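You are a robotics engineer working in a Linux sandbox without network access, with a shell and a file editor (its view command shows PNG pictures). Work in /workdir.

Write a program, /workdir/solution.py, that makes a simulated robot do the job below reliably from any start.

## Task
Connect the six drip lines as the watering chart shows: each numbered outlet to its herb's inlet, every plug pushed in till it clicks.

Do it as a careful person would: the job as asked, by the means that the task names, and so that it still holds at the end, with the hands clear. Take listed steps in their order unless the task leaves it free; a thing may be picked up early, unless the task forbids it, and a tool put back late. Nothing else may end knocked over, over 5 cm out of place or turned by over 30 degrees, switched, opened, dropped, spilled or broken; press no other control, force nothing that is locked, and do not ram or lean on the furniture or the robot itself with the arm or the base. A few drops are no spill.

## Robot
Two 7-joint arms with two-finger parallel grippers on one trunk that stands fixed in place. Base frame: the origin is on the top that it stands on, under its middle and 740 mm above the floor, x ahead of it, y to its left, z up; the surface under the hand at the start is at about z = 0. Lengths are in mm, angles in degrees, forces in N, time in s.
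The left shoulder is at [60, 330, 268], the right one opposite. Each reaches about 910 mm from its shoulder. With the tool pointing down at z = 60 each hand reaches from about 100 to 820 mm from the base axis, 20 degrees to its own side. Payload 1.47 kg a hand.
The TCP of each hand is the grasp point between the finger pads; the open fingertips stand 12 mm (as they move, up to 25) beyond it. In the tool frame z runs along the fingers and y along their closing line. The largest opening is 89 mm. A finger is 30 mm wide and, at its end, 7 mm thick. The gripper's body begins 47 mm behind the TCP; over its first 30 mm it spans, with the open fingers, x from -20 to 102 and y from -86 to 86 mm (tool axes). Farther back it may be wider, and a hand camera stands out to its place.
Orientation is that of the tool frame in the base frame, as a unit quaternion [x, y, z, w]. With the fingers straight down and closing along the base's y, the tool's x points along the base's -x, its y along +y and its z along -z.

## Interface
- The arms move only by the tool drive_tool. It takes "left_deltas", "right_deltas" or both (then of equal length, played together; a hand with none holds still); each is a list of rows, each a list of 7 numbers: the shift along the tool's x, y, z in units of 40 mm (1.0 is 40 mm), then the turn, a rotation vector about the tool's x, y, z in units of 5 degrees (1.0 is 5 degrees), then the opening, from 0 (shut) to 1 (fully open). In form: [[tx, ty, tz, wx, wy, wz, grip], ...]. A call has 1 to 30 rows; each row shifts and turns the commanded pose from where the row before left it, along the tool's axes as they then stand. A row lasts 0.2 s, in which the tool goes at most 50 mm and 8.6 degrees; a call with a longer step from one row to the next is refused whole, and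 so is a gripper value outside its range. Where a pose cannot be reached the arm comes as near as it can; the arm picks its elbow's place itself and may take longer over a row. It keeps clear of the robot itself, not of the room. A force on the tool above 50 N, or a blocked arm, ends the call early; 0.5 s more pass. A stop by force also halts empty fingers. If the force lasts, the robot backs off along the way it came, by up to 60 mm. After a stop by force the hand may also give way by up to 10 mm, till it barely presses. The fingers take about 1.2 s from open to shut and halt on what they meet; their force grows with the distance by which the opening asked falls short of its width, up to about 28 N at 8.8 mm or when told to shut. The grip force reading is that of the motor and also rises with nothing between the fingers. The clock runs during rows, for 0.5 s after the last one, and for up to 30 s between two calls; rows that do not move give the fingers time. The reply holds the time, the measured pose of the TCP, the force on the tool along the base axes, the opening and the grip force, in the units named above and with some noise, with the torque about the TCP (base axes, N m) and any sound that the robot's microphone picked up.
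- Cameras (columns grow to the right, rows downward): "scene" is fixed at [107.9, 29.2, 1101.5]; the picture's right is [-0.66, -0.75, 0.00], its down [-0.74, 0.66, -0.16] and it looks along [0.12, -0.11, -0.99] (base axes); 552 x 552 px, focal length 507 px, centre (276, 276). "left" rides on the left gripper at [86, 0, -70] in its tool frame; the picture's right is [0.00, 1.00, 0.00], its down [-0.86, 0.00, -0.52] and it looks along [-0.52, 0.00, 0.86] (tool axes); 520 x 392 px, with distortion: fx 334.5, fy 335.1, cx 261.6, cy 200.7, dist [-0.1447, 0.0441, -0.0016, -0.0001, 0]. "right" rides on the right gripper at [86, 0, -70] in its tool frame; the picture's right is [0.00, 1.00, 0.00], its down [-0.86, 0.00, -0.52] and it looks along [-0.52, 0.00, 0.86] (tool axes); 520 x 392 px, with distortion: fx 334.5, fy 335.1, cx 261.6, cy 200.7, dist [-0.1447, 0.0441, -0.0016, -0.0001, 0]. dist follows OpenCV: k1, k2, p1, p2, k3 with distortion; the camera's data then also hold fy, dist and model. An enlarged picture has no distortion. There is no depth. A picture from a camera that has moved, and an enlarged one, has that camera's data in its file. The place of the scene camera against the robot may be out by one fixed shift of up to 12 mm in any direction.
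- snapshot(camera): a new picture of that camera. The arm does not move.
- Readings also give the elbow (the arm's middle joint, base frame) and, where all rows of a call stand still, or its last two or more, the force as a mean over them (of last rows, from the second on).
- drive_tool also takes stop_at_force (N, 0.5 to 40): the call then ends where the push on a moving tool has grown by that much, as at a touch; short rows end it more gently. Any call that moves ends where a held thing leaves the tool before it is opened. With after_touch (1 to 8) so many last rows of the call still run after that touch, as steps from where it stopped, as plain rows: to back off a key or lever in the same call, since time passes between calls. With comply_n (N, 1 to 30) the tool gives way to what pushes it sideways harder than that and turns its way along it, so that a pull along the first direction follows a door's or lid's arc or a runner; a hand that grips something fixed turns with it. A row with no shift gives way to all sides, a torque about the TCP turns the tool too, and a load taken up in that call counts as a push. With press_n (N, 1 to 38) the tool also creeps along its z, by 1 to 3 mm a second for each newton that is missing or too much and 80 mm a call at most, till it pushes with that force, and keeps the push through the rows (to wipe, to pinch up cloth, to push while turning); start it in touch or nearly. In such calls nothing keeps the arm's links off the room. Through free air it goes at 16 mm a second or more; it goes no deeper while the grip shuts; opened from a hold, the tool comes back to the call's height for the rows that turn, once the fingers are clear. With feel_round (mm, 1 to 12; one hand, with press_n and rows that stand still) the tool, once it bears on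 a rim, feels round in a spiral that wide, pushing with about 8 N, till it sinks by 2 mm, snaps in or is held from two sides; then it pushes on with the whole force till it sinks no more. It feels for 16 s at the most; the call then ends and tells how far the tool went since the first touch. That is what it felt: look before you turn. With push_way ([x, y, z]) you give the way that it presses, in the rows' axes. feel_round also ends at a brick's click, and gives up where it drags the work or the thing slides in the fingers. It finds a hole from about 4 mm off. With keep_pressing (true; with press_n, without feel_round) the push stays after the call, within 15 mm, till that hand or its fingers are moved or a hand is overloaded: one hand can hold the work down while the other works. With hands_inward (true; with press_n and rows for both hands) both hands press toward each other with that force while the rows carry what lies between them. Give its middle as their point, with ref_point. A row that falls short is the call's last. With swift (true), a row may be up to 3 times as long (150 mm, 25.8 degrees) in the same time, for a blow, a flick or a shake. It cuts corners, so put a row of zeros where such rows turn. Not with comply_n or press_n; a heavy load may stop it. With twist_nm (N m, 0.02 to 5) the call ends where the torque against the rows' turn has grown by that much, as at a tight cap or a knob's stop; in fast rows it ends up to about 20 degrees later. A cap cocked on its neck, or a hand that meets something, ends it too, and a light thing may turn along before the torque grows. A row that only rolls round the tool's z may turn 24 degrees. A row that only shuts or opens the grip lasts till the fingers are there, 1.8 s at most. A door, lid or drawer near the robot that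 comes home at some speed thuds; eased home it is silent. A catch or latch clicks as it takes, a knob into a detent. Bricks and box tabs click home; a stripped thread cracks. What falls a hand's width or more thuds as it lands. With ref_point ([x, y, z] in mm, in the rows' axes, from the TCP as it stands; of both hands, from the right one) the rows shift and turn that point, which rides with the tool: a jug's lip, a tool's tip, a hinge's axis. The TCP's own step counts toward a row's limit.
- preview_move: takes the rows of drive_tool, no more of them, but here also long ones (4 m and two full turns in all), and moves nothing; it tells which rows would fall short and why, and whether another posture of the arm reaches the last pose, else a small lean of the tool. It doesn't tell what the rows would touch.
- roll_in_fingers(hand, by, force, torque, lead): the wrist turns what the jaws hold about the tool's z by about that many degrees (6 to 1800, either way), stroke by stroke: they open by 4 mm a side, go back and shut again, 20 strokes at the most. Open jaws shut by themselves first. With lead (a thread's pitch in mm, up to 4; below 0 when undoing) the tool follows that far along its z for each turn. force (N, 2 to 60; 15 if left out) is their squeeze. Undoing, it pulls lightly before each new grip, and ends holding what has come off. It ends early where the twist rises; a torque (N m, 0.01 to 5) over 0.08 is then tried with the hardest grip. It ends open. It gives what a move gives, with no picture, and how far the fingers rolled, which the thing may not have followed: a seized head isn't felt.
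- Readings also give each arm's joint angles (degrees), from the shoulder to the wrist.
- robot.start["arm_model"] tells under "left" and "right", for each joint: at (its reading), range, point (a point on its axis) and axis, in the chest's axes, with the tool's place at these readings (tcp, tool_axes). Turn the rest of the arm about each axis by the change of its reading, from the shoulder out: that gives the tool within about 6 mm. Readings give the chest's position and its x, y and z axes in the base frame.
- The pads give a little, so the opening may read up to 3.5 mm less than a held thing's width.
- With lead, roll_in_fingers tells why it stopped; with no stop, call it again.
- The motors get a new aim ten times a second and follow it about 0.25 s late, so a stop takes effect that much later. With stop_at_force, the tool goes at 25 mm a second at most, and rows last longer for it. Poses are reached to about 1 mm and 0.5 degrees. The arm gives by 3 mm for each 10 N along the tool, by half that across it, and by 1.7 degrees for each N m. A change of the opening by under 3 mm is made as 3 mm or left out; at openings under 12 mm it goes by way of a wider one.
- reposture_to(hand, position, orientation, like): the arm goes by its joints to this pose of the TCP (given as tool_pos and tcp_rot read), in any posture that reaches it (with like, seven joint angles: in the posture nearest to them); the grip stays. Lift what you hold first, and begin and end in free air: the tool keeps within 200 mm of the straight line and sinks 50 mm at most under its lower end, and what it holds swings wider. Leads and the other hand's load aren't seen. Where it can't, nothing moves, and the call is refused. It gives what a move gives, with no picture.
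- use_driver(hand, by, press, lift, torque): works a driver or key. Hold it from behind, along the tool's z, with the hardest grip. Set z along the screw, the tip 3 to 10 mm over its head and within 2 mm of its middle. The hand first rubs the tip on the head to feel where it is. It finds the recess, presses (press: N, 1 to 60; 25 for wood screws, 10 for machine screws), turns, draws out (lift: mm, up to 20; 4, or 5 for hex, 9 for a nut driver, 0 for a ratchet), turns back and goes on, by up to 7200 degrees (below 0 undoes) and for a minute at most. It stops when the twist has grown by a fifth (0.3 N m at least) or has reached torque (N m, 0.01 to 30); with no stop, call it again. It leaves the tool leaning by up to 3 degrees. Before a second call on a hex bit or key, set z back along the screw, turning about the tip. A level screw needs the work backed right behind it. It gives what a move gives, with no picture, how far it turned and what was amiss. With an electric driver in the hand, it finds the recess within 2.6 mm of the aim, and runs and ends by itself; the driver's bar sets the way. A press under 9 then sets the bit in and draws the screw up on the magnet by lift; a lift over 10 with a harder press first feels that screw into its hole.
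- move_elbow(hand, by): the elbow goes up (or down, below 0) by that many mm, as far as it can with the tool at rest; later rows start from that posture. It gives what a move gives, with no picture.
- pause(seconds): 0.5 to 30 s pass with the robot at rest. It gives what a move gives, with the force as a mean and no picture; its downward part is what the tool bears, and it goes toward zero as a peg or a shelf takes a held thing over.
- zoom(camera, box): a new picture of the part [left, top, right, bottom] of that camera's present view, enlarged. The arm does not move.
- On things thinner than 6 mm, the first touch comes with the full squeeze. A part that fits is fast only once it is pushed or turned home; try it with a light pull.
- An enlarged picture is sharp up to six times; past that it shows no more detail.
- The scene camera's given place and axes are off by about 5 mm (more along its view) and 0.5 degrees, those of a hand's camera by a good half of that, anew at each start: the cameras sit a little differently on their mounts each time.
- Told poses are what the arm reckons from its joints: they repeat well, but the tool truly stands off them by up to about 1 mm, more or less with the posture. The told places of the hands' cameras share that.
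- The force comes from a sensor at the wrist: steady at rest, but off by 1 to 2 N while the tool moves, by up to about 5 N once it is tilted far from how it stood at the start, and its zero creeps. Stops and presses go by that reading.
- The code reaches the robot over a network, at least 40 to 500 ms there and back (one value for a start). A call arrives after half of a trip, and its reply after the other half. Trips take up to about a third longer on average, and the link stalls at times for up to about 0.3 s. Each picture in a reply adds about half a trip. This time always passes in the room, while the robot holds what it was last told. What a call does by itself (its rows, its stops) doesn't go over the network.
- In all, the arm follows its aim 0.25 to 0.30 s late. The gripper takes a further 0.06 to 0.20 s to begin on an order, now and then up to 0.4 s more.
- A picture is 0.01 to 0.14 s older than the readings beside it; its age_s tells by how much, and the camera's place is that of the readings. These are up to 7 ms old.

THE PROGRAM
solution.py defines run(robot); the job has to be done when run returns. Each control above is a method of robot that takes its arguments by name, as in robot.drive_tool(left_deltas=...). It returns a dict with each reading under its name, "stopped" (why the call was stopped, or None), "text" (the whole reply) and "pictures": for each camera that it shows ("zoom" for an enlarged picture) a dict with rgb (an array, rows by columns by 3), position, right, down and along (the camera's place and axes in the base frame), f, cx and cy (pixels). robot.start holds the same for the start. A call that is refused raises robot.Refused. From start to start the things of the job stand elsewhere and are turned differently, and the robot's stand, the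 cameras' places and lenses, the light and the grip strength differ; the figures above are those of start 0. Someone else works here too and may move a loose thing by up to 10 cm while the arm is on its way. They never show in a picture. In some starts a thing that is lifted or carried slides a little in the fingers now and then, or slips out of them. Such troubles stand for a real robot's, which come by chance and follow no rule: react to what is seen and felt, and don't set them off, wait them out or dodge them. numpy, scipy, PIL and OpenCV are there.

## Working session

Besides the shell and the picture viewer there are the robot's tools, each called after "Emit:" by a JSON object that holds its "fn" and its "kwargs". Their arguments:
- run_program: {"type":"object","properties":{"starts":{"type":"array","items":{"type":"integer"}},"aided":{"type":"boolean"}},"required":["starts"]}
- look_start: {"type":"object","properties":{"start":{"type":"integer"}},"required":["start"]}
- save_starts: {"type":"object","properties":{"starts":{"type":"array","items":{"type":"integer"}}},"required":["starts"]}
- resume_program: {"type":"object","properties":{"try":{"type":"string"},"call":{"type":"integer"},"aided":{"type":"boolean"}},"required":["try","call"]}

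Start 0 reads:
time: 0.0
left_tool_pos: [500.2, 13.3, 304.2]
left_tcp_rot: [-0.001, 1.0, 0.001, 0.001]
left_ft_force: [0.0, 0.0, 0.0]
left_wrist_torque: [0.0, 0.0, 0.0]
left_opening: 88.8
left_grip_force: 0.1
left_joint angles: [13.8, 13.7, 25.6, 88.7, -6.2, 78.8, -140.0]
left_elbow: [167.1, 280.0, 541.0]
right_tool_pos: [118.4, -726.5, 236.2]
right_tcp_rot: [0.0, 1.0, 0.0, 0.0]
right_ft_force: [0.0, 0.0, 0.0]
right_wrist_torque: [0.0, 0.0, 0.0]
right_opening: 88.8
right_grip_force: 0.1
right_joint angles: [-79.8, -13.3, -1.7, 129.6, -0.4, 63.7, 98.8]
right_elbow: [55.9, -314.0, 565.1]
chest position: [-0.1, 0.1, 267.9]
chest axes: [[1.0, 0.0, 0.0], [0.0, 1.0, 0.0], [0.0, 0.0, 1.0]]
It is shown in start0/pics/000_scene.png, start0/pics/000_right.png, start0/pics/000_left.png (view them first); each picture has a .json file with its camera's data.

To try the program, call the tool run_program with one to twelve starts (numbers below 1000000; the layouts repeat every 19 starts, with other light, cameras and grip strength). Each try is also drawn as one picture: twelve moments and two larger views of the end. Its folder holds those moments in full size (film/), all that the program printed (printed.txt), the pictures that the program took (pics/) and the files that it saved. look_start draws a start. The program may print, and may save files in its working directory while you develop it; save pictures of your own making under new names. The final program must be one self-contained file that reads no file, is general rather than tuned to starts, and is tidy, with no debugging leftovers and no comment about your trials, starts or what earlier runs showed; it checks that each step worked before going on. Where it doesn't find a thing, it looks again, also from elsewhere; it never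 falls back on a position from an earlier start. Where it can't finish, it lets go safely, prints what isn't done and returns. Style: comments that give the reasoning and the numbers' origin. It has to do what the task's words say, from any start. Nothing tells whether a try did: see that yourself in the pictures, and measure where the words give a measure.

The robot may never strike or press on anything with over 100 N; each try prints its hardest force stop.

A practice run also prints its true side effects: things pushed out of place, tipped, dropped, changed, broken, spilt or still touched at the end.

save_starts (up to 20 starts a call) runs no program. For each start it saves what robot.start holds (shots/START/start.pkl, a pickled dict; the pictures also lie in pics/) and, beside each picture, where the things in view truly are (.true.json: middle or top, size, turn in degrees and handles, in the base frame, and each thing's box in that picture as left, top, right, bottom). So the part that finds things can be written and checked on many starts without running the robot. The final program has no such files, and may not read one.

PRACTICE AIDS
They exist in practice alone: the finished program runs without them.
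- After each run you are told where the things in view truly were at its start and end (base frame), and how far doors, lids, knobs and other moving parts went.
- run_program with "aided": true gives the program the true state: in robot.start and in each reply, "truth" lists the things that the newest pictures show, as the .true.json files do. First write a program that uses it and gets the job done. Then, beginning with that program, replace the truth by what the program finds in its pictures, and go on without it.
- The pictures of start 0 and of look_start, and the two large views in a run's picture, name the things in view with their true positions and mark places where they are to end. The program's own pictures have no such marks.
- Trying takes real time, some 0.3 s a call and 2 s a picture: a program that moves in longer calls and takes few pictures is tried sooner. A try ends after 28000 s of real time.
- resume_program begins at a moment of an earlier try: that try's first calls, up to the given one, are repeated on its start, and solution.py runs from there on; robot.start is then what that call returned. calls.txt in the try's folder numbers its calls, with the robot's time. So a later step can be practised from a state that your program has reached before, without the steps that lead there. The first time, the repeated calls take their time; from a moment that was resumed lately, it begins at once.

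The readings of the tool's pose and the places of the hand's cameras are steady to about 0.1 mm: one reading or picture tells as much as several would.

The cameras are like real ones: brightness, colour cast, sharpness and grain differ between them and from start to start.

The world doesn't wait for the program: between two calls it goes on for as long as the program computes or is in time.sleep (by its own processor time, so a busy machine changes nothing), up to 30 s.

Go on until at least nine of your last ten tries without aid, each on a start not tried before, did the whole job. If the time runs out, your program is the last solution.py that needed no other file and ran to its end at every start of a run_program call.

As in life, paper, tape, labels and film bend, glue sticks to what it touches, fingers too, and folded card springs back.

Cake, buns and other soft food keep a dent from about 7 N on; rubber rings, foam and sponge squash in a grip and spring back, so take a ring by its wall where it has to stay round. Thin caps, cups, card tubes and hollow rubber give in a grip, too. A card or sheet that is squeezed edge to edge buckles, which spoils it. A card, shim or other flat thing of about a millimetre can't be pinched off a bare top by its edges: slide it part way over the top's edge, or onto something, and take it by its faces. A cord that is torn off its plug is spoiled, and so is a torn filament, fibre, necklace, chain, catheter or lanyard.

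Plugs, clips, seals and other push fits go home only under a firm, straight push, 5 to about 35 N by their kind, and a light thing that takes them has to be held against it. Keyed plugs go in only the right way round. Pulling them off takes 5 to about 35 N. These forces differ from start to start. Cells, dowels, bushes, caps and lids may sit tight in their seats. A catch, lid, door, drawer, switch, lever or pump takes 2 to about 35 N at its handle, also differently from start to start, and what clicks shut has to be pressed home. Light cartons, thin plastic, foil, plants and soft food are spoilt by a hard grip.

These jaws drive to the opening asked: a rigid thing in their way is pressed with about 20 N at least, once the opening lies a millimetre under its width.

```bash
cd /workdir; ls -laR . | head -50; cat start0/pics/*.json; nproc; free -g; python -c "import cv2, scipy, numpy, PIL; print(cv2.__version__, scipy.__version__, numpy.__version__, PIL.__version__)"; pip list 2>/dev/null
```

```text
.:
total 16
drwxr-xr-x  4 agent agent 4096 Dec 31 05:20 .
drwxr-xr-x 22 root  root  4096 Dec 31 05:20 ..
drwxr-xr-x  2 agent agent 4096 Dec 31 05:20 pics
drwxr-xr-x  3 agent agent 4096 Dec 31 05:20 start0

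./pics:
total 8
drwxr-xr-x 2 agent agent 4096 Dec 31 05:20 .
drwxr-xr-x 4 agent agent 4096 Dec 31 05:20 ..

./start0:
total 12
drwxr-xr-x 3 agent agent 4096 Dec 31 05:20 .
drwxr-xr-x 4 agent agent 4096 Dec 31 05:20 ..
drwxr-xr-x 2 agent agent 4096 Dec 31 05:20 pics

./start0/pics:
total 1056
drwxr-xr-x 2 agent agent   4096 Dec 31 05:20 .
drwxr-xr-x 3 agent agent   4096 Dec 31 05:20 ..
-rw-r--r-- 1 agent agent    269 Jan  1  1970 000_left.json
-rw-r--r-- 1 agent agent 273968 Jan  1  1970 000_left.png
-rw-r--r-- 1 agent agent    271 Jan  1  1970 000_right.json
-rw-r--r-- 1 agent agent 303292 Jan  1  1970 000_right.png
-rw-r--r-- 1 agent agent    196 Jan  1  1970 000_scene.json
-rw-r--r-- 1 agent agent 477130 Jan  1  1970 000_scene.png
{"position": [414.2, 13.3, 373.5], "right": [-0.0005, 1.0, 0.0029], "down": [0.855, -0.001, 0.5188], "along": [0.5188, 0.0028, -0.855], "f": 334.5, "cx": 261.6, "cy": 200.7, "fy": 335.1, "dist": [-0.1447, 0.0441, -0.0016, -0.0001, 0], "model": "radial", "age_s": 0.037}{"position": [31.8, -726.9, 306.3], "right": [0.0016, 1.0, 0.0021], "down": [0.8562, -0.0023, 0.5166], "along": [0.5166, 0.001, -0.8562], "f": 334.5, "cx": 261.6, "cy": 200.7, "fy": 335.1, "dist": [-0.1447, 0.0441, -0.0016, -0.0001, 0], "model": "radial", "age_s": 0.037}{"position": [107.9, 29.2, 1101.5], "right": [-0.6644, -0.7474, 0.0], "down": [-0.7378, 0.6559, -0.1599], "along": [0.1195, -0.1062, -0.9871], "f": 507.4, "cx": 276.0, "cy": 276.0, "age_s": 0.026}2
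               total        used        free      shared  buff/cache   available
Mem:               3           0           3           0           0           3
Swap:              0           0           0
4.12.0 1.16.1 2.3.5 12.3.0
```

View /workdir/start0/pics/000_scene.png

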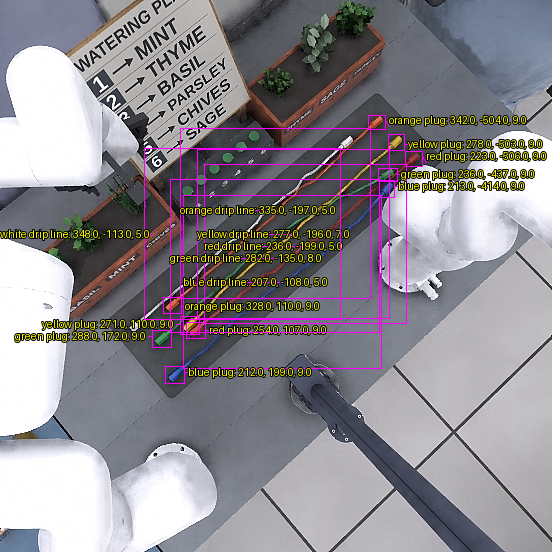

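View /workdir/start0/pics/000_left.png

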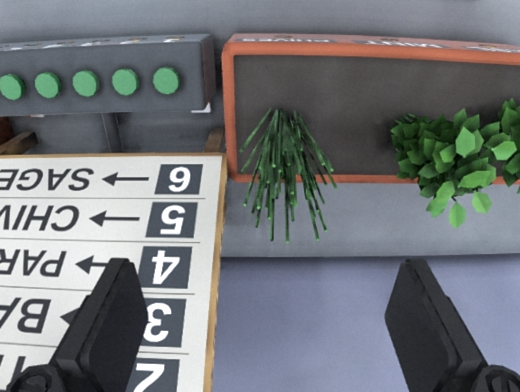

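View /workdir/start0/pics/000_right.png

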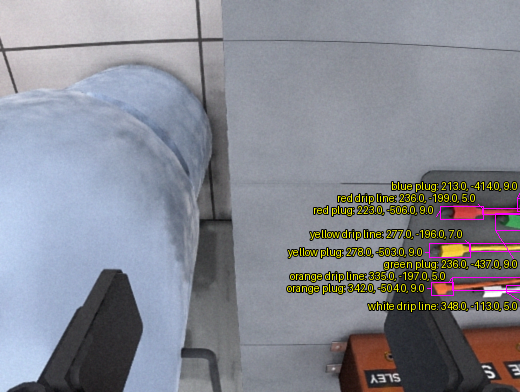

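Emit:
{"fn": "save_starts", "kwargs": {"starts": [0,1,2,3,4,5,6,7,8,9,10,11,12,13,14,15,16,17,18]}}

```text
shots/0: start.pkl, pics/000_scene.true.json, pics/000_right.true.json, pics/000_left.true.json
shots/1: start.pkl, pics/000_scene.true.json, pics/000_right.true.json, pics/000_left.true.json
shots/2: start.pkl, pics/000_scene.true.json, pics/000_right.true.json, pics/000_left.true.json
shots/3: start.pkl, pics/000_scene.true.json, pics/000_right.true.json, pics/000_left.true.json
shots/4: start.pkl, pics/000_scene.true.json, pics/000_right.true.json, pics/000_left.true.json
shots/5: start.pkl, pics/000_scene.true.json, pics/000_right.true.json, pics/000_left.true.json
shots/6: start.pkl, pics/000_scene.true.json, pics/000_right.true.json, pics/000_left.true.json
shots/7: start.pkl, pics/000_scene.true.json, pics/000_right.true.json, pics/000_left.true.json
shots/8: start.pkl, pics/000_scene.true.json, pics/000_right.true.json, pics/000_left.true.json
shots/9: start.pkl, pics/000_scene.true.json, pics/000_right.true.json, pics/000_left.true.json
shots/10: start.pkl, pics/000_scene.true.json, pics/000_right.true.json, pics/000_left.true.json
shots/11: start.pkl, pics/000_scene.true.json, pics/000_right.true.json, pics/000_left.true.json
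shots/12: start.pkl, pics/000_scene.true.json, pics/000_right.true.json, pics/000_left.true.json
shots/13: start.pkl, pics/000_scene.true.json, pics/000_right.true.json, pics/000_left.true.json
shots/14: start.pkl, pics/000_scene.true.json, pics/000_right.true.json, pics/000_left.true.json
shots/15: start.pkl, pics/000_scene.true.json, pics/000_right.true.json, pics/000_left.true.json
shots/16: start.pkl, pics/000_scene.true.json, pics/000_right.true.json, pics/000_left.true.json
shots/17: start.pkl, pics/000_scene.true.json, pics/000_right.true.json, pics/000_left.true.json
shots/18: start.pkl, pics/000_scene.true.json, pics/000_right.true.json, pics/000_left.true.json
```

Emit:
{"fn": "look_start", "kwargs": {"start": 1}}

```text
time: 0.0
left_tool_pos: [432.1, 165.1, 253.8]
left_tcp_rot: [0.0, 1.0, 0.0, 0.0]
left_ft_force: [0.0, 0.0, 0.0]
left_wrist_torque: [0.0, 0.0, 0.0]
left_opening: 88.8
left_grip_force: 0.0
left_joint angles: [39.1, -13.3, -14.0, 126.2, -3.5, 66.8, -153.2]
left_elbow: [54.0, 351.1, 565.1]
right_tool_pos: [421.0, -192.1, 277.4]
right_tcp_rot: [0.0, 1.0, 0.0, 0.0]
right_ft_force: [0.0, 0.0, 0.0]
right_wrist_torque: [0.0, 0.0, 0.0]
right_opening: 88.8
right_grip_force: 0.0
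right_joint angles: [80.8, -29.6, -49.5, 125.7, -22.8, 75.7, -138.8]
right_elbow: [81.1, -449.9, 540.0]
chest position: [0.1, 0.1, 268.2]
chest axes: [[1.0, 0.0, 0.0], [0.0, 1.0, 0.0], [0.0, 0.0, 1.0]]
pictures: runs/002_start1/pics/000_scene.png, runs/002_start1/pics/000_right.png, runs/002_start1/pics/000_left.png
```

```bash
cd /workdir; ls shots/0/pics; cat shots/0/pics/000_scene.true.json; echo; python -c "
import pickle
d=pickle.load(open('shots/0/start.pkl','rb'))
for k,v in d.items():
    if k!='pictures': print(k,repr(v))
print({k:{kk:(vv if kk!='rgb' else vv.shape) for kk,vv in v.items()} for k,v in d['pictures'].items()})
"
python -c "
import cv2,numpy as np
for j in range(0,19,6):
    ims=[cv2.imread(f'shots/{i}/pics/000_scene.png') for i in range(j,min(j+6,19))]
    print([i.shape for i in ims])
    ims=[cv2.resize(i,(552,552)) for i in ims]
    while len(ims)<6: ims.append(ims[0]*0)
    cv2.imwrite(f'pics/m{j}.png',np.vstack([np.hstack(ims[:3]),np.hstack(ims[3:])]))
"
```

```text
000_left.json
000_left.png
000_left.true.json
000_right.json
000_right.png
000_right.true.json
000_scene.json
000_scene.png
000_scene.true.json
{"time_s": 0.0, "things": [{"name": "red drip line", "centre": [236.0, -199.0, 5.0], "corners": [[254.0, 85.0, 9.0], [224.0, -484.0, 9.0], [224.0, -484.0, 9.0], [254.0, 85.0, 9.0]], "top_z": 9.0, "box": [204, 164, 406, 323]}, {"name": "red plug", "centre": [254.0, 107.0, 9.0], "size": [14.0, 16.0, 48.0], "yaw": -3.0, "tilt": 90, "foot_top_z": [2.0, 16.0], "box": [186, 322, 205, 338]}, {"name": "red plug", "centre": [223.0, -506.0, 9.0], "size": [14.0, 16.0, 48.0], "yaw": -117.0, "tilt": 90, "foot_top_z": [2.0, 16.0], "box": [405, 151, 422, 166]}, {"name": "blue drip line", "centre": [207.0, -108.0, 5.0], "corners": [[212.0, 177.0, 9.0], [212.0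, 177.0, 9.0], [210.0, -392.0, 9.0], [210.0, -392.0, 9.0]], "top_z": 9.0, "box": [183, 195, 381, 368]}, {"name": "blue plug", "centre": [212.0, 199.0, 9.0], "size": [14.0, 16.0, 48.0], "yaw": -57.0, "tilt": 90, "foot_top_z": [2.0, 16.0], "box": [165, 366, 184, 383]}, {"name": "blue plug", "centre": [213.0, -414.0, 9.0], "size": [14.0, 16.0, 48.0], "yaw": -117.0, "tilt": 90, "foot_top_z": [2.0, 16.0], "box": [379, 180, 394, 197]}, {"name": "yellow drip line", "centre": [277.0, -196.0, 7.0], "corners": [[272.0, 88.0, 9.0], [272.0, 88.0, 9.0], [277.0, -481.0, 9.0], [277.0, -481.0, 9.0]], "top_z": 12.0, "box": [197, 149, 389, 318]}, {"name": "yellow plug", "centre": [271.0, 110.0, 9.0], "size": [14.0, 16.0, 48.0], "yaw": 2.0, "tilt": 90, "foot_top_z": [-1.0, 19.0], "box": [180, 316, 199, 334]}, {"name": "yellow plug", "centre": [278.0, -503.0, 9.0], "size": [14.0, 16.0, 48.0], "yaw": -177.0, "tilt": 90, "foot_top_z": [-1.0, 19.0], "box": [388, 134, 404, 150]}, {"name": "green drip line", "centre": [282.0, -135.0, 8.0], "corners": [[288.0, 150.0, 9.0], [240.0, -415.0, 9.0], [240.0, -415.0, 9.0], [288.0, 150.0, 9.0]], "top_z": 11.0, "box": [170, 179, 379, 332]}, {"name": "green plug", "centre": [288.0, 172.0, 9.0], "size": [14.0, 16.0, 48.0], "yaw": -1.0, "tilt": 90, "foot_top_z": [-1.0, 19.0], "box": [152, 330, 171, 347]}, {"name": "green plug", "centre": [236.0, -437.0, 9.0], "size": [14.0, 16.0, 48.0], "yaw": 169.0, "tilt": 90, "foot_top_z": [-1.0, 20.0], "box": [378, 168, 397, 181]}, {"name": "orange drip line", "centre": [335.0, -197.0, 5.0], "corners": [[329.0, 88.0, 9.0], [329.0, 88.0, 9.0], [341.0, -482.0, 9.0], [341.0, -482.0, 9.0]], "top_z": 9.0, "box": [180, 128, 370, 298]}, {"name": "orange plug", "centre": [328.0, 110.0, 9.0], "size": [14.0, 16.0, 48.0], "yaw": -69.0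, "tilt": 90, "foot_top_z": [2.0, 16.0], "box": [163, 297, 181, 313]}, {"name": "orange plug", "centre": [342.0, -504.0, 9.0], "size": [14.0, 16.0, 48.0], "yaw": -93.0, "tilt": 90, "foot_top_z": [2.0, 16.0], "box": [368, 115, 385, 129]}, {"name": "white drip line", "centre": [348.0, -113.0, 5.0], "corners": [[345.0, 172.0, 9.0], [345.0, 172.0, 9.0], [351.0, -398.0, 9.0], [351.0, -398.0, 9.0]], "top_z": 9.0, "box": [144, 148, 340, 319]}]}
stopped None
text 'time: 0.0\nleft_tool_pos: [500.2, 13.3, 304.2]\nleft_tcp_rot: [-0.001, 1.0, 0.001, 0.001]\nleft_ft_force: [0.0, 0.0, 0.0]\nleft_wrist_torque: [0.0, 0.0, 0.0]\nleft_opening: 88.8\nleft_grip_force: 0.1\nleft_joint angles: [13.8, 13.7, 25.6, 88.7, -6.2, 78.8, -140.0]\nleft_elbow: [167.1, 280.0, 541.0]\nright_tool_pos: [118.4, -726.5, 236.2]\nright_tcp_rot: [0.0, 1.0, 0.0, 0.0]\nright_ft_force: [0.0, 0.0, 0.0]\nright_wrist_torque: [0.0, 0.0, 0.0]\nright_opening: 88.8\nright_grip_force: 0.1\nright_joint angles: [-79.8, -13.3, -1.7, 129.6, -0.4, 63.7, 98.8]\nright_elbow: [55.9, -314.0, 565.1]\nchest position: [-0.1, 0.1, 267.9]\nchest axes: [[1.0, 0.0, 0.0], [0.0, 1.0, 0.0], [0.0, 0.0, 1.0]]'
time 0.0
left_tool_pos [500.2, 13.3, 304.2]
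left_tcp_rot [-0.001, 1.0, 0.001, 0.001]
left_ft_force [0.0, 0.0, 0.0]
left_wrist_torque [0.0, 0.0, 0.0]
left_opening 88.8
left_grip_force 0.1
left_joint angles [13.8, 13.7, 25.6, 88.7, -6.2, 78.8, -140.0]
left_elbow [167.1, 280.0, 541.0]
right_tool_pos [118.4, -726.5, 236.2]
right_tcp_rot [0.0, 1.0, 0.0, 0.0]
right_ft_force [0.0, 0.0, 0.0]
right_wrist_torque [0.0, 0.0, 0.0]
right_opening 88.8
right_grip_force 0.1
right_joint angles [-79.8, -13.3, -1.7, 129.6, -0.4, 63.7, 98.8]
right_elbow [55.9, -314.0, 565.1]
chest position [-0.1, 0.1, 267.9]
chest axes [[1.0, 0.0, 0.0], [0.0, 1.0, 0.0], [0.0, 0.0, 1.0]]
arm_model {'left': {'at': [13.77, 13.74, 25.6, 88.74, -6.16, 78.84, -139.98], 'range': [[-175.0, 175.0], [-116.0, 118.0], [-175.0, 175.0], [-3.0, 181.0], [-175.0, 175.0], [-95.0, 178.0], [-175.0, 175.0]], 'point': [[60.0, 330.0, 0.0], [60.0, 330.0, 0.0], [127.6, 313.4, 284.7], [166.8, 280.5, 273.4], [441.3, 61.6, 283.0], [441.3, 61.6, 283.0], [499.8, 13.0, 186.1]], 'axis': [[0.0, 0.0, -1.0], [0.238, 0.9713, 0.0], [-0.2306, 0.0565, -0.9714], [0.6223, 0.776, -0.1026], [-0.7529, 0.6293, 0.1927], [0.6417, 0.7669, 0.0027], [-0.0024, -0.0015, 1.0]], 'slides': [False, False, False, False, False, False, False], 'tcp': [500.2, 13.2, 36.3], 'tool_axes': [[-1.0, -0.0017, -0.0024], [-0.0017, 1.0, 0.0015], [0.0024, 0.0015, -1.0]]}, 'right': {'at': [-79.8, -13.32, -1.68, 129.62, -0.44, 63.73, 98.8], 'range': [[-175.0, 175.0], [-116.0, 118.0], [-175.0, 175.0], [-3.0, 181.0], [-175.0, 175.0], [-95.0, 178.0], [-175.0, 175.0]], 'point': [[60.0, -330.0, 0.0], [60.0, -330.0, 0.0], [48.1, -263.6, 285.2], [55.6, -314.1, 297.2], [107.0, -651.6, 214.9], [107.0, -651.6, 214.9], [118.5, -726.6, 117.8]], 'axis': [[0.0, 0.0, 1.0], [0.9842, 0.177, 0.0], [-0.0408, 0.2267, 0.9731], [0.9888, 0.1489,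 0.0067], [0.1365, -0.886, -0.4432], [0.9883, 0.1523, -0.0001], [-0.0002, 0.0008, -1.0]], 'slides': [False, False, False, False, False, False, False], 'tcp': [118.5, -726.5, -32.0], 'tool_axes': [[-1.0, 0.0008, 0.0002], [0.0008, 1.0, 0.0008], [-0.0002, 0.0008, -1.0]]}}
{'scene': {'position': array([ 107.9,   29.2, 1101.5]), 'right': array([-0.6644, -0.7474,  0.    ]), 'down': array([-0.7378,  0.6559, -0.1599]), 'along': array([ 0.1195, -0.1062, -0.9871]), 'f': 507.4, 'cx': 276.0, 'cy': 276.0, 'age_s': 0.026, 'rgb': (552, 552, 3)}, 'right': {'position': array([  31.8, -726.9,  306.3]), 'right': array([0.0016, 1.    , 0.0021]), 'down': array([ 0.8562, -0.0023,  0.5166]), 'along': array([ 0.5166,  0.001 , -0.8562]), 'f': 334.5, 'cx': 261.6, 'cy': 200.7, 'fy': 335.1, 'dist': array([-1.447e-01,  4.410e-02, -1.600e-03, -1.000e-04,  0.000e+00]), 'model': 'radial', 'age_s': 0.037, 'rgb': (392, 520, 3)}, 'left': {'position': array([414.2,  13.3, 373.5]), 'right': array([-5.0e-04,  1.0e+00,  2.9e-03]), 'down': array([ 0.855 , -0.001 ,  0.5188]), 'along': array([ 0.5188,  0.0028, -0.855 ]), 'f': 334.5, 'cx': 261.6, 'cy': 200.7, 'fy': 335.1, 'dist': array([-1.447e-01,  4.410e-02, -1.600e-03, -1.000e-04,  0.000e+00]), 'model': 'radial', 'age_s': 0.037, 'rgb': (392, 520, 3)}}
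[(552, 552, 3), (552, 552, 3), (552, 552, 3), (552, 552, 3), (552, 552, 3), (552, 552, 3)]
[(552, 552, 3), (552, 552, 3), (552, 552, 3), (552, 552, 3), (552, 552, 3), (552, 552, 3)]
[(552, 552, 3), (552, 552, 3), (552, 552, 3), (552, 552, 3), (552, 552, 3), (552, 552, 3)]
[(552, 552, 3)]
```

View /workdir/pics/m0.png

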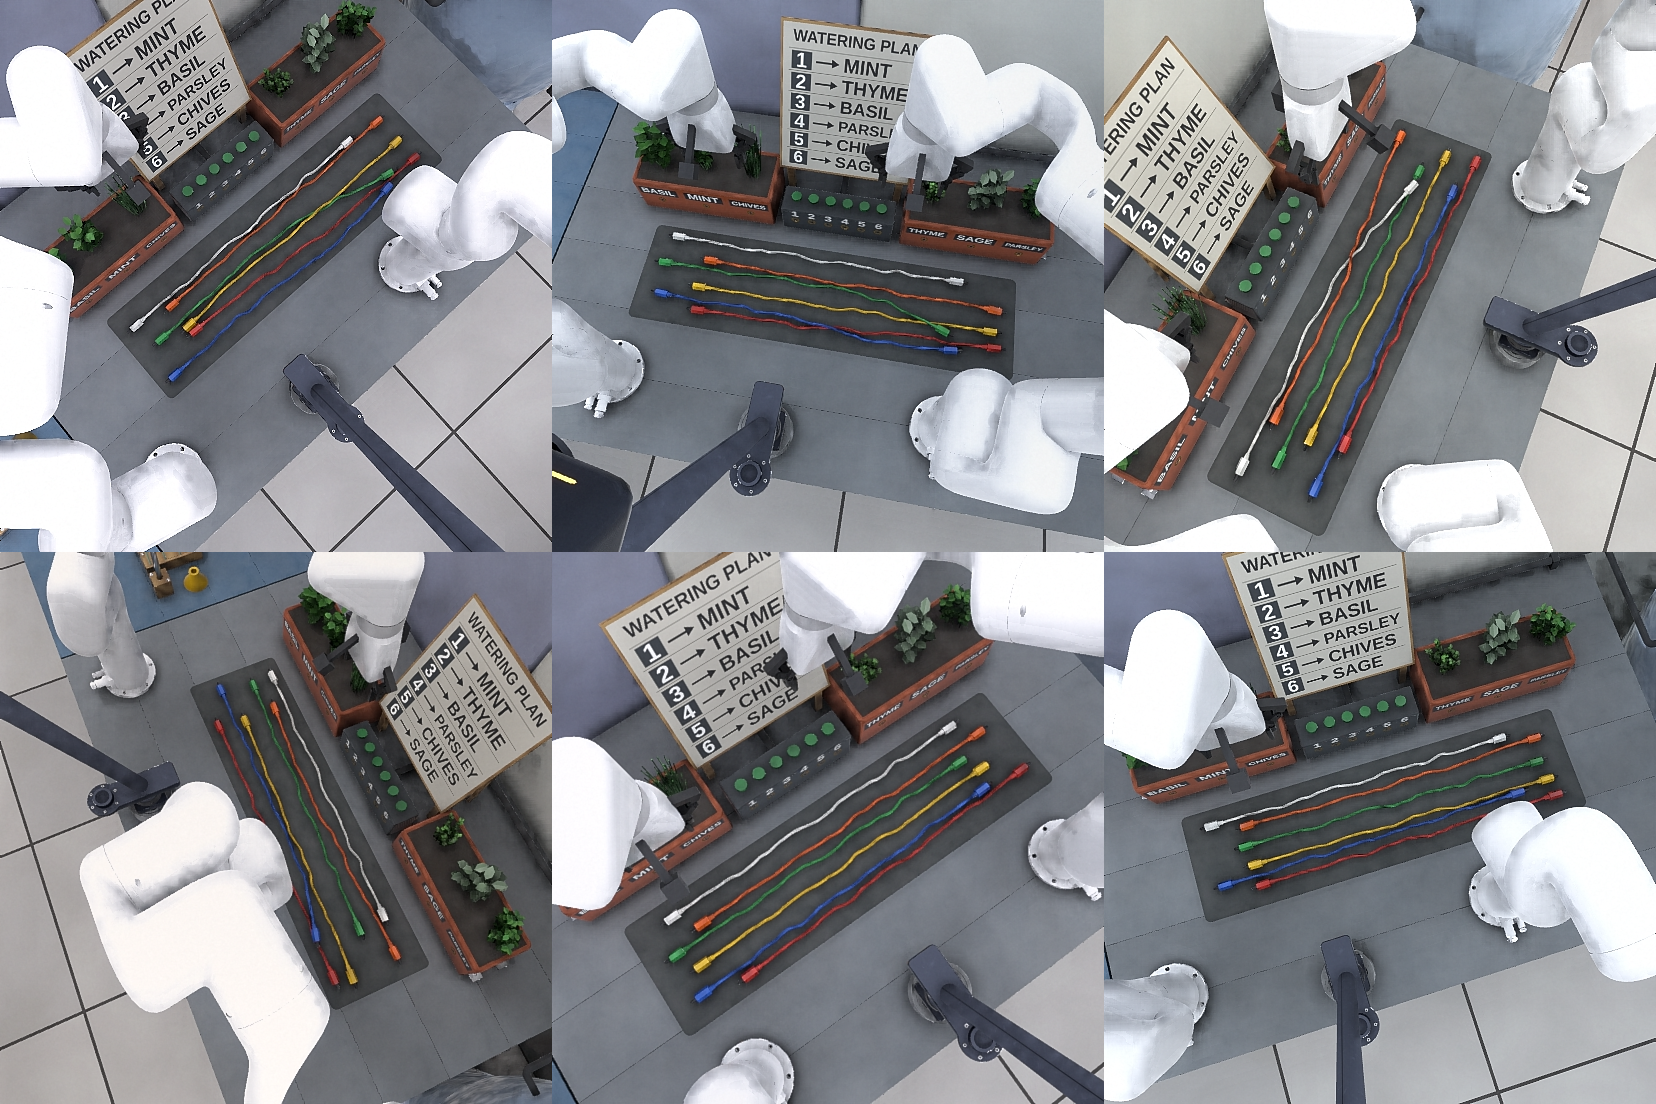

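View /workdir/pics/m6.png

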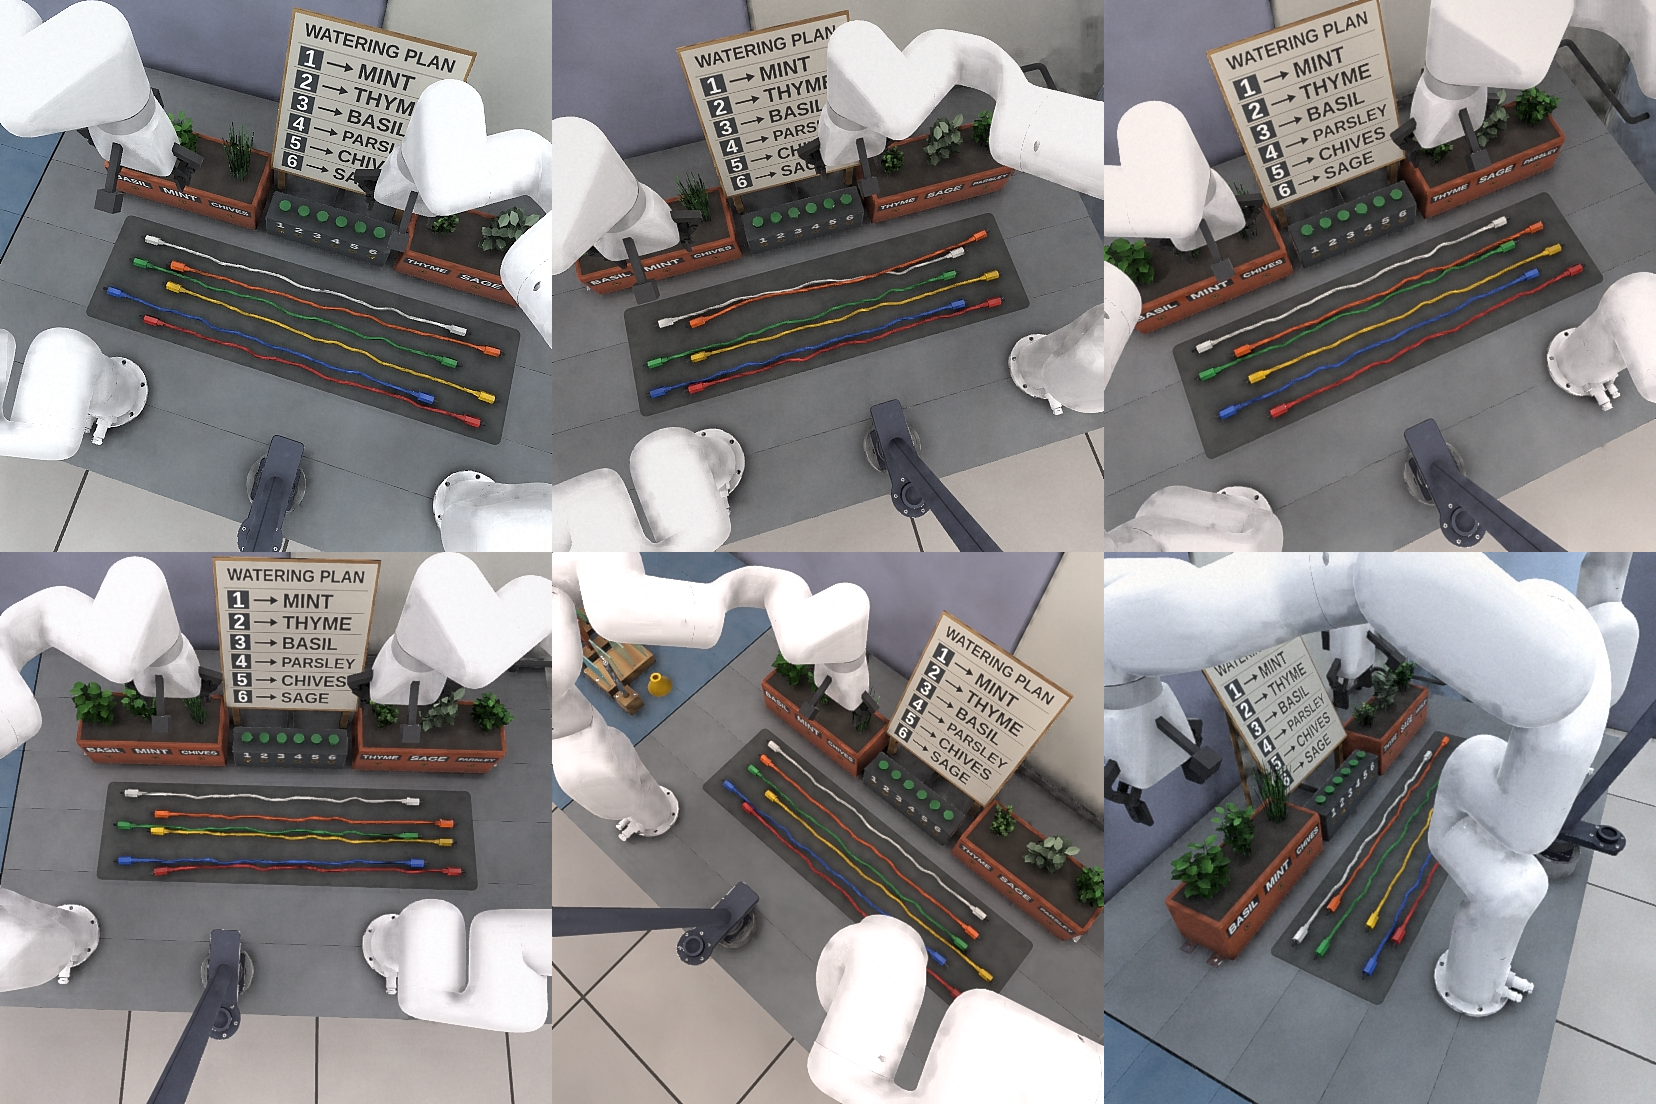

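View /workdir/pics/m12.png

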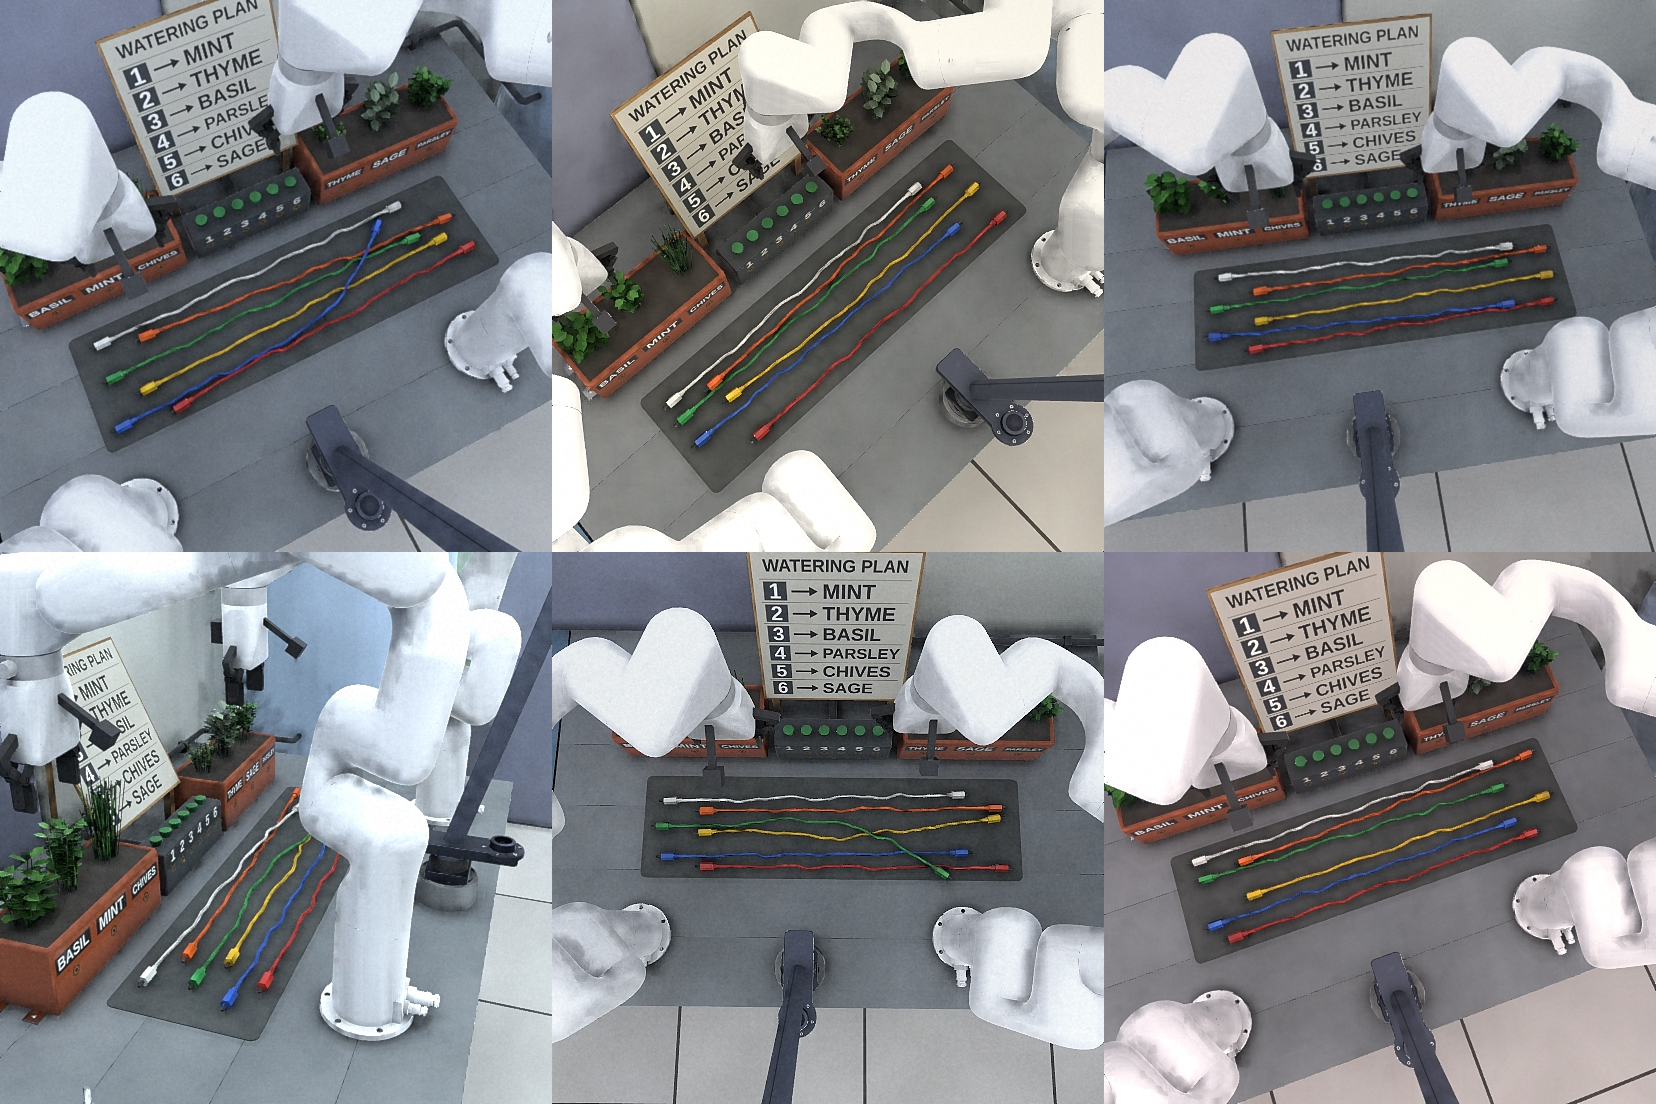

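```bash
cd /workdir; python -c "
import json,pickle
names=set()
for i in range(19):
    th={}
    for c in ['scene','left','right']:
        for t in json.load(open(f'shots/{i}/pics/000_{c}.true.json'))['things']:
            names.add(t['name']); th[(t['name'],tuple(t['centre']))]=t
    d=pickle.load(open(f'shots/{i}/start.pkl','rb'))
    print(i,d['left_tool_pos'],d['right_tool_pos'],d['chest position'],d['arm_model']['left']['point'][0],d['pictures']['scene']['position'],d['pictures']['left']['f'],d['pictures']['right']['f'])
    print('   ',' '.join(f\"{k[0][0]}({k[1][0]:.0f},{k[1][1]:.0f},{k[1][2]:.0f})\" for k,t in sorted(th.items()) if 'plug' in k[0]))
print(names)
"
```

```text
0 [500.2, 13.3, 304.2] [118.4, -726.5, 236.2] [-0.1, 0.1, 267.9] [60.0, 330.0, 0.0] [ 107.9   29.2 1101.5] 334.5 334.5
    b(212,199,9) b(213,-414,9) g(236,-437,9) g(288,172,9) o(328,110,9) o(342,-504,9) r(223,-506,9) r(254,107,9) y(271,110,9) y(278,-503,9)
1 [432.1, 165.1, 253.8] [421.0, -192.1, 277.4] [0.1, 0.1, 268.2] [60.0, 330.0, 0.0] [ -83.4 -126.4 1014.2] 334.5 334.5
    b(217,-332,9) b(237,281,9) g(255,-313,9) g(307,293,9) o(317,-416,9) o(328,198,9) r(213,195,9) r(236,-418,9) y(265,206,9) y(270,-408,9)
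2 [411.7, 340.3, 303.8] [388.1, -51.8, 307.0] [0.1, 0.1, 268.1] [60.0, 330.0, 0.0] [ 123.1  338.9 1018.2] 334.5 334.5
    b(221,-238,9) b(221,376,9) g(297,362,9) g(301,-252,9) o(334,299,9) o(369,-313,9) r(203,-320,9) r(207,294,9) y(264,-307,9) y(265,307,9)
3 [461.9, -33.0, 265.5] [114.6, -727.4, 321.4] [-0.0, -0.2, 268.0] [60.0, 330.0, 0.0] [  78.6 -474.7 1108. ] 334.5 334.5
    b(207,-412,14) b(245,198,9) g(295,-436,9) g(321,178,9) o(340,-509,9) o(343,104,9) r(205,-502,9) r(205,112,9) y(240,-515,9) y(265,99,9)
4 [402.2, 229.1, 281.4] [514.6, -111.3, 236.8] [-0.2, -0.0, 267.9] [60.0, 330.0, 0.0] [ 119.2  138.4 1056.8] 334.5 334.5
    b(223,330,9) b(239,-284,9) g(304,-282,9) g(304,332,9) o(325,268,9) o(331,-346,9) r(205,247,9) r(227,-366,9) y(265,306,9) y(271,-309,9)
5 [389.7, 35.2, 336.7] [114.3, -726.8, 321.0] [0.2, -0.1, 268.0] [60.0, 330.0, 0.0] [  58.7  -79.8 1118.6] 334.5 334.5
    b(238,184,9) b(243,-430,9) g(294,-489,9) g(301,125,9) o(341,113,9) o(343,-501,9) r(217,-502,9) r(217,112,9) y(252,-497,9) y(260,117,9)
6 [355.7, 296.2, 337.8] [458.0, -65.5, 230.7] [0.1, -0.1, 267.9] [60.0, 330.0, 0.0] [ 3.5400e+01 -3.0000e-01  1.0527e+03] 334.5 334.5
    b(220,-215,9) b(236,399,9) g(296,-241,9) g(306,373,9) o(321,302,9) o(340,-312,9) r(205,-302,9) r(205,312,9) y(254,-319,9) y(279,295,9)
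7 [365.8, 283.5, 316.0] [460.5, -46.0, 251.1] [0.0, -0.1, 268.0] [60.0, 330.0, 0.0] [  31.1  122.2 1048.8] 334.5 334.5
    b(215,399,9) b(222,-215,9) g(272,394,9) g(285,-220,9) o(329,299,10) o(350,-312,9) r(203,327,9) r(206,-287,9) y(260,-303,9) y(260,311,9)
8 [429.6, 172.1, 242.4] [418.7, -197.0, 281.8] [-0.0, 0.1, 268.0] [60.0, 330.0, 0.0] [ -24.7  103.  1021.7] 334.5 334.5
    b(240,282,9) b(246,-333,9) g(317,-321,9) g(319,293,9) o(330,-392,9) o(334,222,9) r(206,200,9) r(219,-414,9) y(273,-400,9) y(278,215,9)
9 [454.2, 89.7, 269.2] [425.8, -275.8, 315.2] [0.1, 0.0, 268.1] [60.0, 330.0, 0.0] [   5.  -103.9 1045.8] 334.5 334.5
    b(218,231,9) b(231,-383,9) g(289,-373,9) g(295,241,9) o(319,-450,9) o(323,164,9) r(198,154,9) r(215,-460,9) y(278,-446,9) y(285,168,9)
10 [453.2, 92.9, 235.6] [174.9, -714.1, 316.3] [0.0, -0.0, 268.0] [60.0, 330.0, 0.0] [  -3.6 -282.2 1133.1] 334.5 334.5
    b(224,239,9) b(237,-375,9) g(292,-391,9) g(292,224,9) o(327,-394,9) o(330,220,9) r(203,-449,9) r(213,165,9) y(271,147,9) y(274,-467,9)
11 [503.3, 434.5, 319.7] [462.3, -13.1, 270.3] [-0.1, 0.1, 268.0] [60.0, 330.0, 0.0] [ 15.5 751.5 728.6] 334.5 334.5
    b(223,390,9) g(313,395,9) o(343,305,9) o(350,-309,9) r(205,312,9) w(363,389,9) w(366,-225,9) y(262,306,9)
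12 [355.5, 164.2, 319.0] [438.3, -148.7, 283.9] [0.1, -0.0, 268.1] [60.0, 330.0, 0.0] [ -16.1  126.5 1019.5] 334.5 334.5
    b(210,300,9) b(347,-280,9) g(295,-330,9) g(295,284,9) o(304,-408,9) o(342,205,9) r(197,198,9) r(232,-415,9) y(251,238,9) y(271,-376,9)
13 [518.8, 384.4, 231.8] [500.0, -6.4, 234.8] [-0.1, -0.2, 267.9] [60.0, 330.0, 0.0] [  -7.8  357.3 1360.7] 334.5 334.5
    b(248,-218,9) b(266,396,9) g(317,394,9) g(319,-220,9) o(329,316,9) o(345,-298,9) r(205,-302,9) r(205,312,9) y(283,-308,9) y(290,305,9)
14 [375.1, 112.2, 334.5] [420.9, -193.1, 241.8] [0.2, 0.0, 268.1] [60.0, 330.0, 0.0] [ -38.7   -6.2 1031.1] 334.5 334.5
    b(225,-318,9) b(242,296,9) g(301,289,9) g(317,-325,9) o(328,198,9) o(337,-416,9) r(205,214,9) r(219,-401,9) y(263,199,9) y(277,-415,9)
15 [480.4, 382.1, 283.7] [385.3, -72.1, 299.2] [0.0, 0.1, 268.1] [60.0, 330.0, 0.0] [ -86.1 1142.   670.4] 334.5 334.5
    b(238,382,9) g(298,355,9) o(334,302,9) o(362,-312,9) r(204,331,9) w(334,-239,9) w(366,374,9) y(270,294,9) y(300,-318,9)
16 [377.5, 104.8, 313.9] [415.7, -203.2, 246.0] [-0.1, 0.0, 267.9] [60.0, 330.0, 0.0] [  98.   -58.6 1066. ] 334.5 334.5
    b(221,283,9) b(235,-332,9) g(192,-290,9) g(285,298,9) o(319,208,9) o(332,-406,9) r(201,200,9) r(204,-414,9) y(274,208,9) y(308,-402,9)
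17 [373.3, 117.9, 340.7] [420.4, -193.1, 270.3] [-0.1, 0.1, 268.0] [60.0, 330.0, 0.0] [  57.7   15.4 1055.3] 334.5 334.5
    b(238,284,9) b(239,-330,9) g(315,-335,9) g(330,279,9) o(340,196,9) o(364,-418,9) r(203,254,9) r(204,-360,9) y(268,-415,9) y(269,199,9)
18 [497.1, 27.8, 327.5] [114.7, -726.7, 257.4] [0.1, 0.0, 268.1] [60.0, 330.0, 0.0] [  47.2   79.7 1074.1] 334.5 334.5
    b(240,-424,9) b(252,190,9) g(295,-429,9) g(326,184,9) o(340,101,9) o(355,-513,9) r(205,-502,9) r(205,112,9) y(262,98,9) y(276,-515,9)
{'red drip line', 'blue plug', 'white drip line', 'red plug', 'yellow plug', 'white plug', 'yellow drip line', 'orange drip line', 'green plug', 'blue drip line', 'orange plug', 'green drip line'}
```

View /workdir/runs/002_start1/pics/000_scene.png

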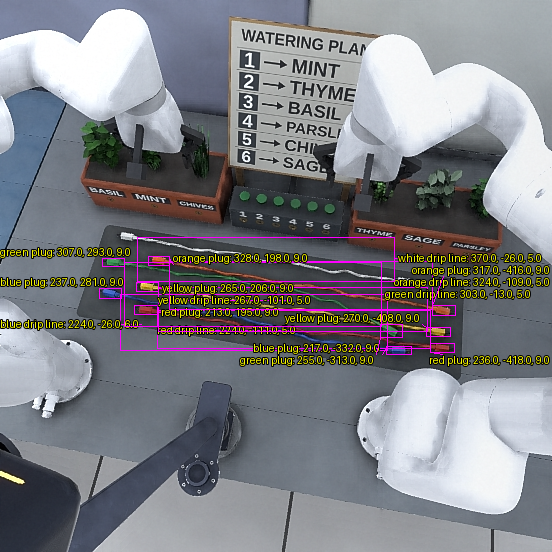

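```bash
mkdir -p /workdir/dev; cd /workdir; cat > dev/base0.py <<'EOF'
import numpy as np, pickle, time
from scipy.spatial.transform import Rotation as Rot
DOWN=np.diag([-1.,1,-1])
def Rz(a): return Rot.from_euler('z',a,degrees=True).as_matrix()
def Ry(a): return Rot.from_euler('y',a,degrees=True).as_matrix()
def Rx(a): return Rot.from_euler('x',a,degrees=True).as_matrix()
def ori(yaw=0,tilt=0): return Rz(yaw)@Ry(-tilt)@DOWN
class B:
    def __init__(s,robot):
        s.r=robot; s.last=robot.start; s.grip={'left':1.,'right':1.}; s.n=0
    def pose(s,h):
        return np.array(s.last[h+'_tool_pos'],float),Rot.from_quat(s.last[h+'_tcp_rot']).as_matrix()
    def rows(s,h,p1,R1,g,step=40,n=None):
        p,R=s.pose(h); p1=np.array(p1,float)
        w=Rot.from_matrix(R.T@R1).as_rotvec(degrees=True)
        n=n or int(max(1,np.ceil(np.linalg.norm(p1-p)/step),np.ceil(np.linalg.norm(w)/8)))
        out=[]
        for i in range(n):
            out.append(list(R.T@(p1-p)/n/40)+list(w/n/5)+[g])
            R=R@Rot.from_rotvec(w/n,degrees=True).as_matrix()
        return [[float(x) for x in r] for r in out]
    def go(s,h,p1,R1=None,g=None,step=40,**k):
        if R1 is None: R1=s.pose(h)[1]
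        if g is not None: s.grip[h]=g
        rows=s.rows(h,p1,R1,s.grip[h],step)
        for i in range(0,len(rows),30):
            s.last=s.r.drive_tool(**{h+'_deltas':rows[i:i+30]},**k)
        s.rep(h,p1)
    def rep(s,h,p1=None):
        L=s.last
        print(h,'to',p1,'->',L[h+'_tool_pos'],L[h+'_tcp_rot'],'F',L[h+'_ft_force'],L[h+'_opening'],L[h+'_joint angles'],L['stopped'],'t',L['time'],list(L.get('pictures',{}).keys()))
    def snap(s,cam,box=None):
        r=s.r.snapshot(camera=cam) if box is None else s.r.zoom(camera=cam,box=box)
        pickle.dump(r,open(f'snap{s.n:02d}.pkl','wb')); print('snap',s.n,cam,box,{k:v['rgb'].shape for k,v in r['pictures'].items()}); s.n+=1
        return r
EOF
cat > dev/ex1.py <<'EOF'
def run(robot):
    b=B(robot)
    b.go('right',[250,-560,300],ori())
    print(b.last['text']); print(b.last.keys())
    b.go('left',[300,165,250],ori())
    b.go('left',[330,-60,250],ori(0,25))
    r=b.snap('left'); print(r['text'], r.keys())
    b.go('left',[390,-60,130],ori(0,25))
    b.snap('left')
    r=b.snap('left',[130,100,390,296]); print(r['text'], {k:v for k,v in r['pictures']['zoom'].items() if k!='rgb'})
    b.snap('scene')
    b.go('left',[370,220,150],ori(0,25))
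    b.snap('left')
    b.snap('left',[180,100,340,220])
    b.go('left',[237,281,70],ori(90,0))
    b.snap('left')
    b.snap('left',[180,140,340,260])
    b.go('left',[237,281,70],ori(0,0))
    b.snap('left')
    b.snap('left',[180,140,340,260])
    b.go('left',[237,281,70],ori(0,0),g=0.2)
    b.snap('left')
    b.go('left',[300,100,150],ori(0,0))
    b.go('right',[300,-150,260],ori(90,55))
    b.snap('right')
    b.go('left',[300,100,150],ori(90,0))
    b.snap('right')
    print(b.last.get('truth'))
EOF
cat dev/base0.py dev/ex1.py > solution.py
```

```text
(no output)
```

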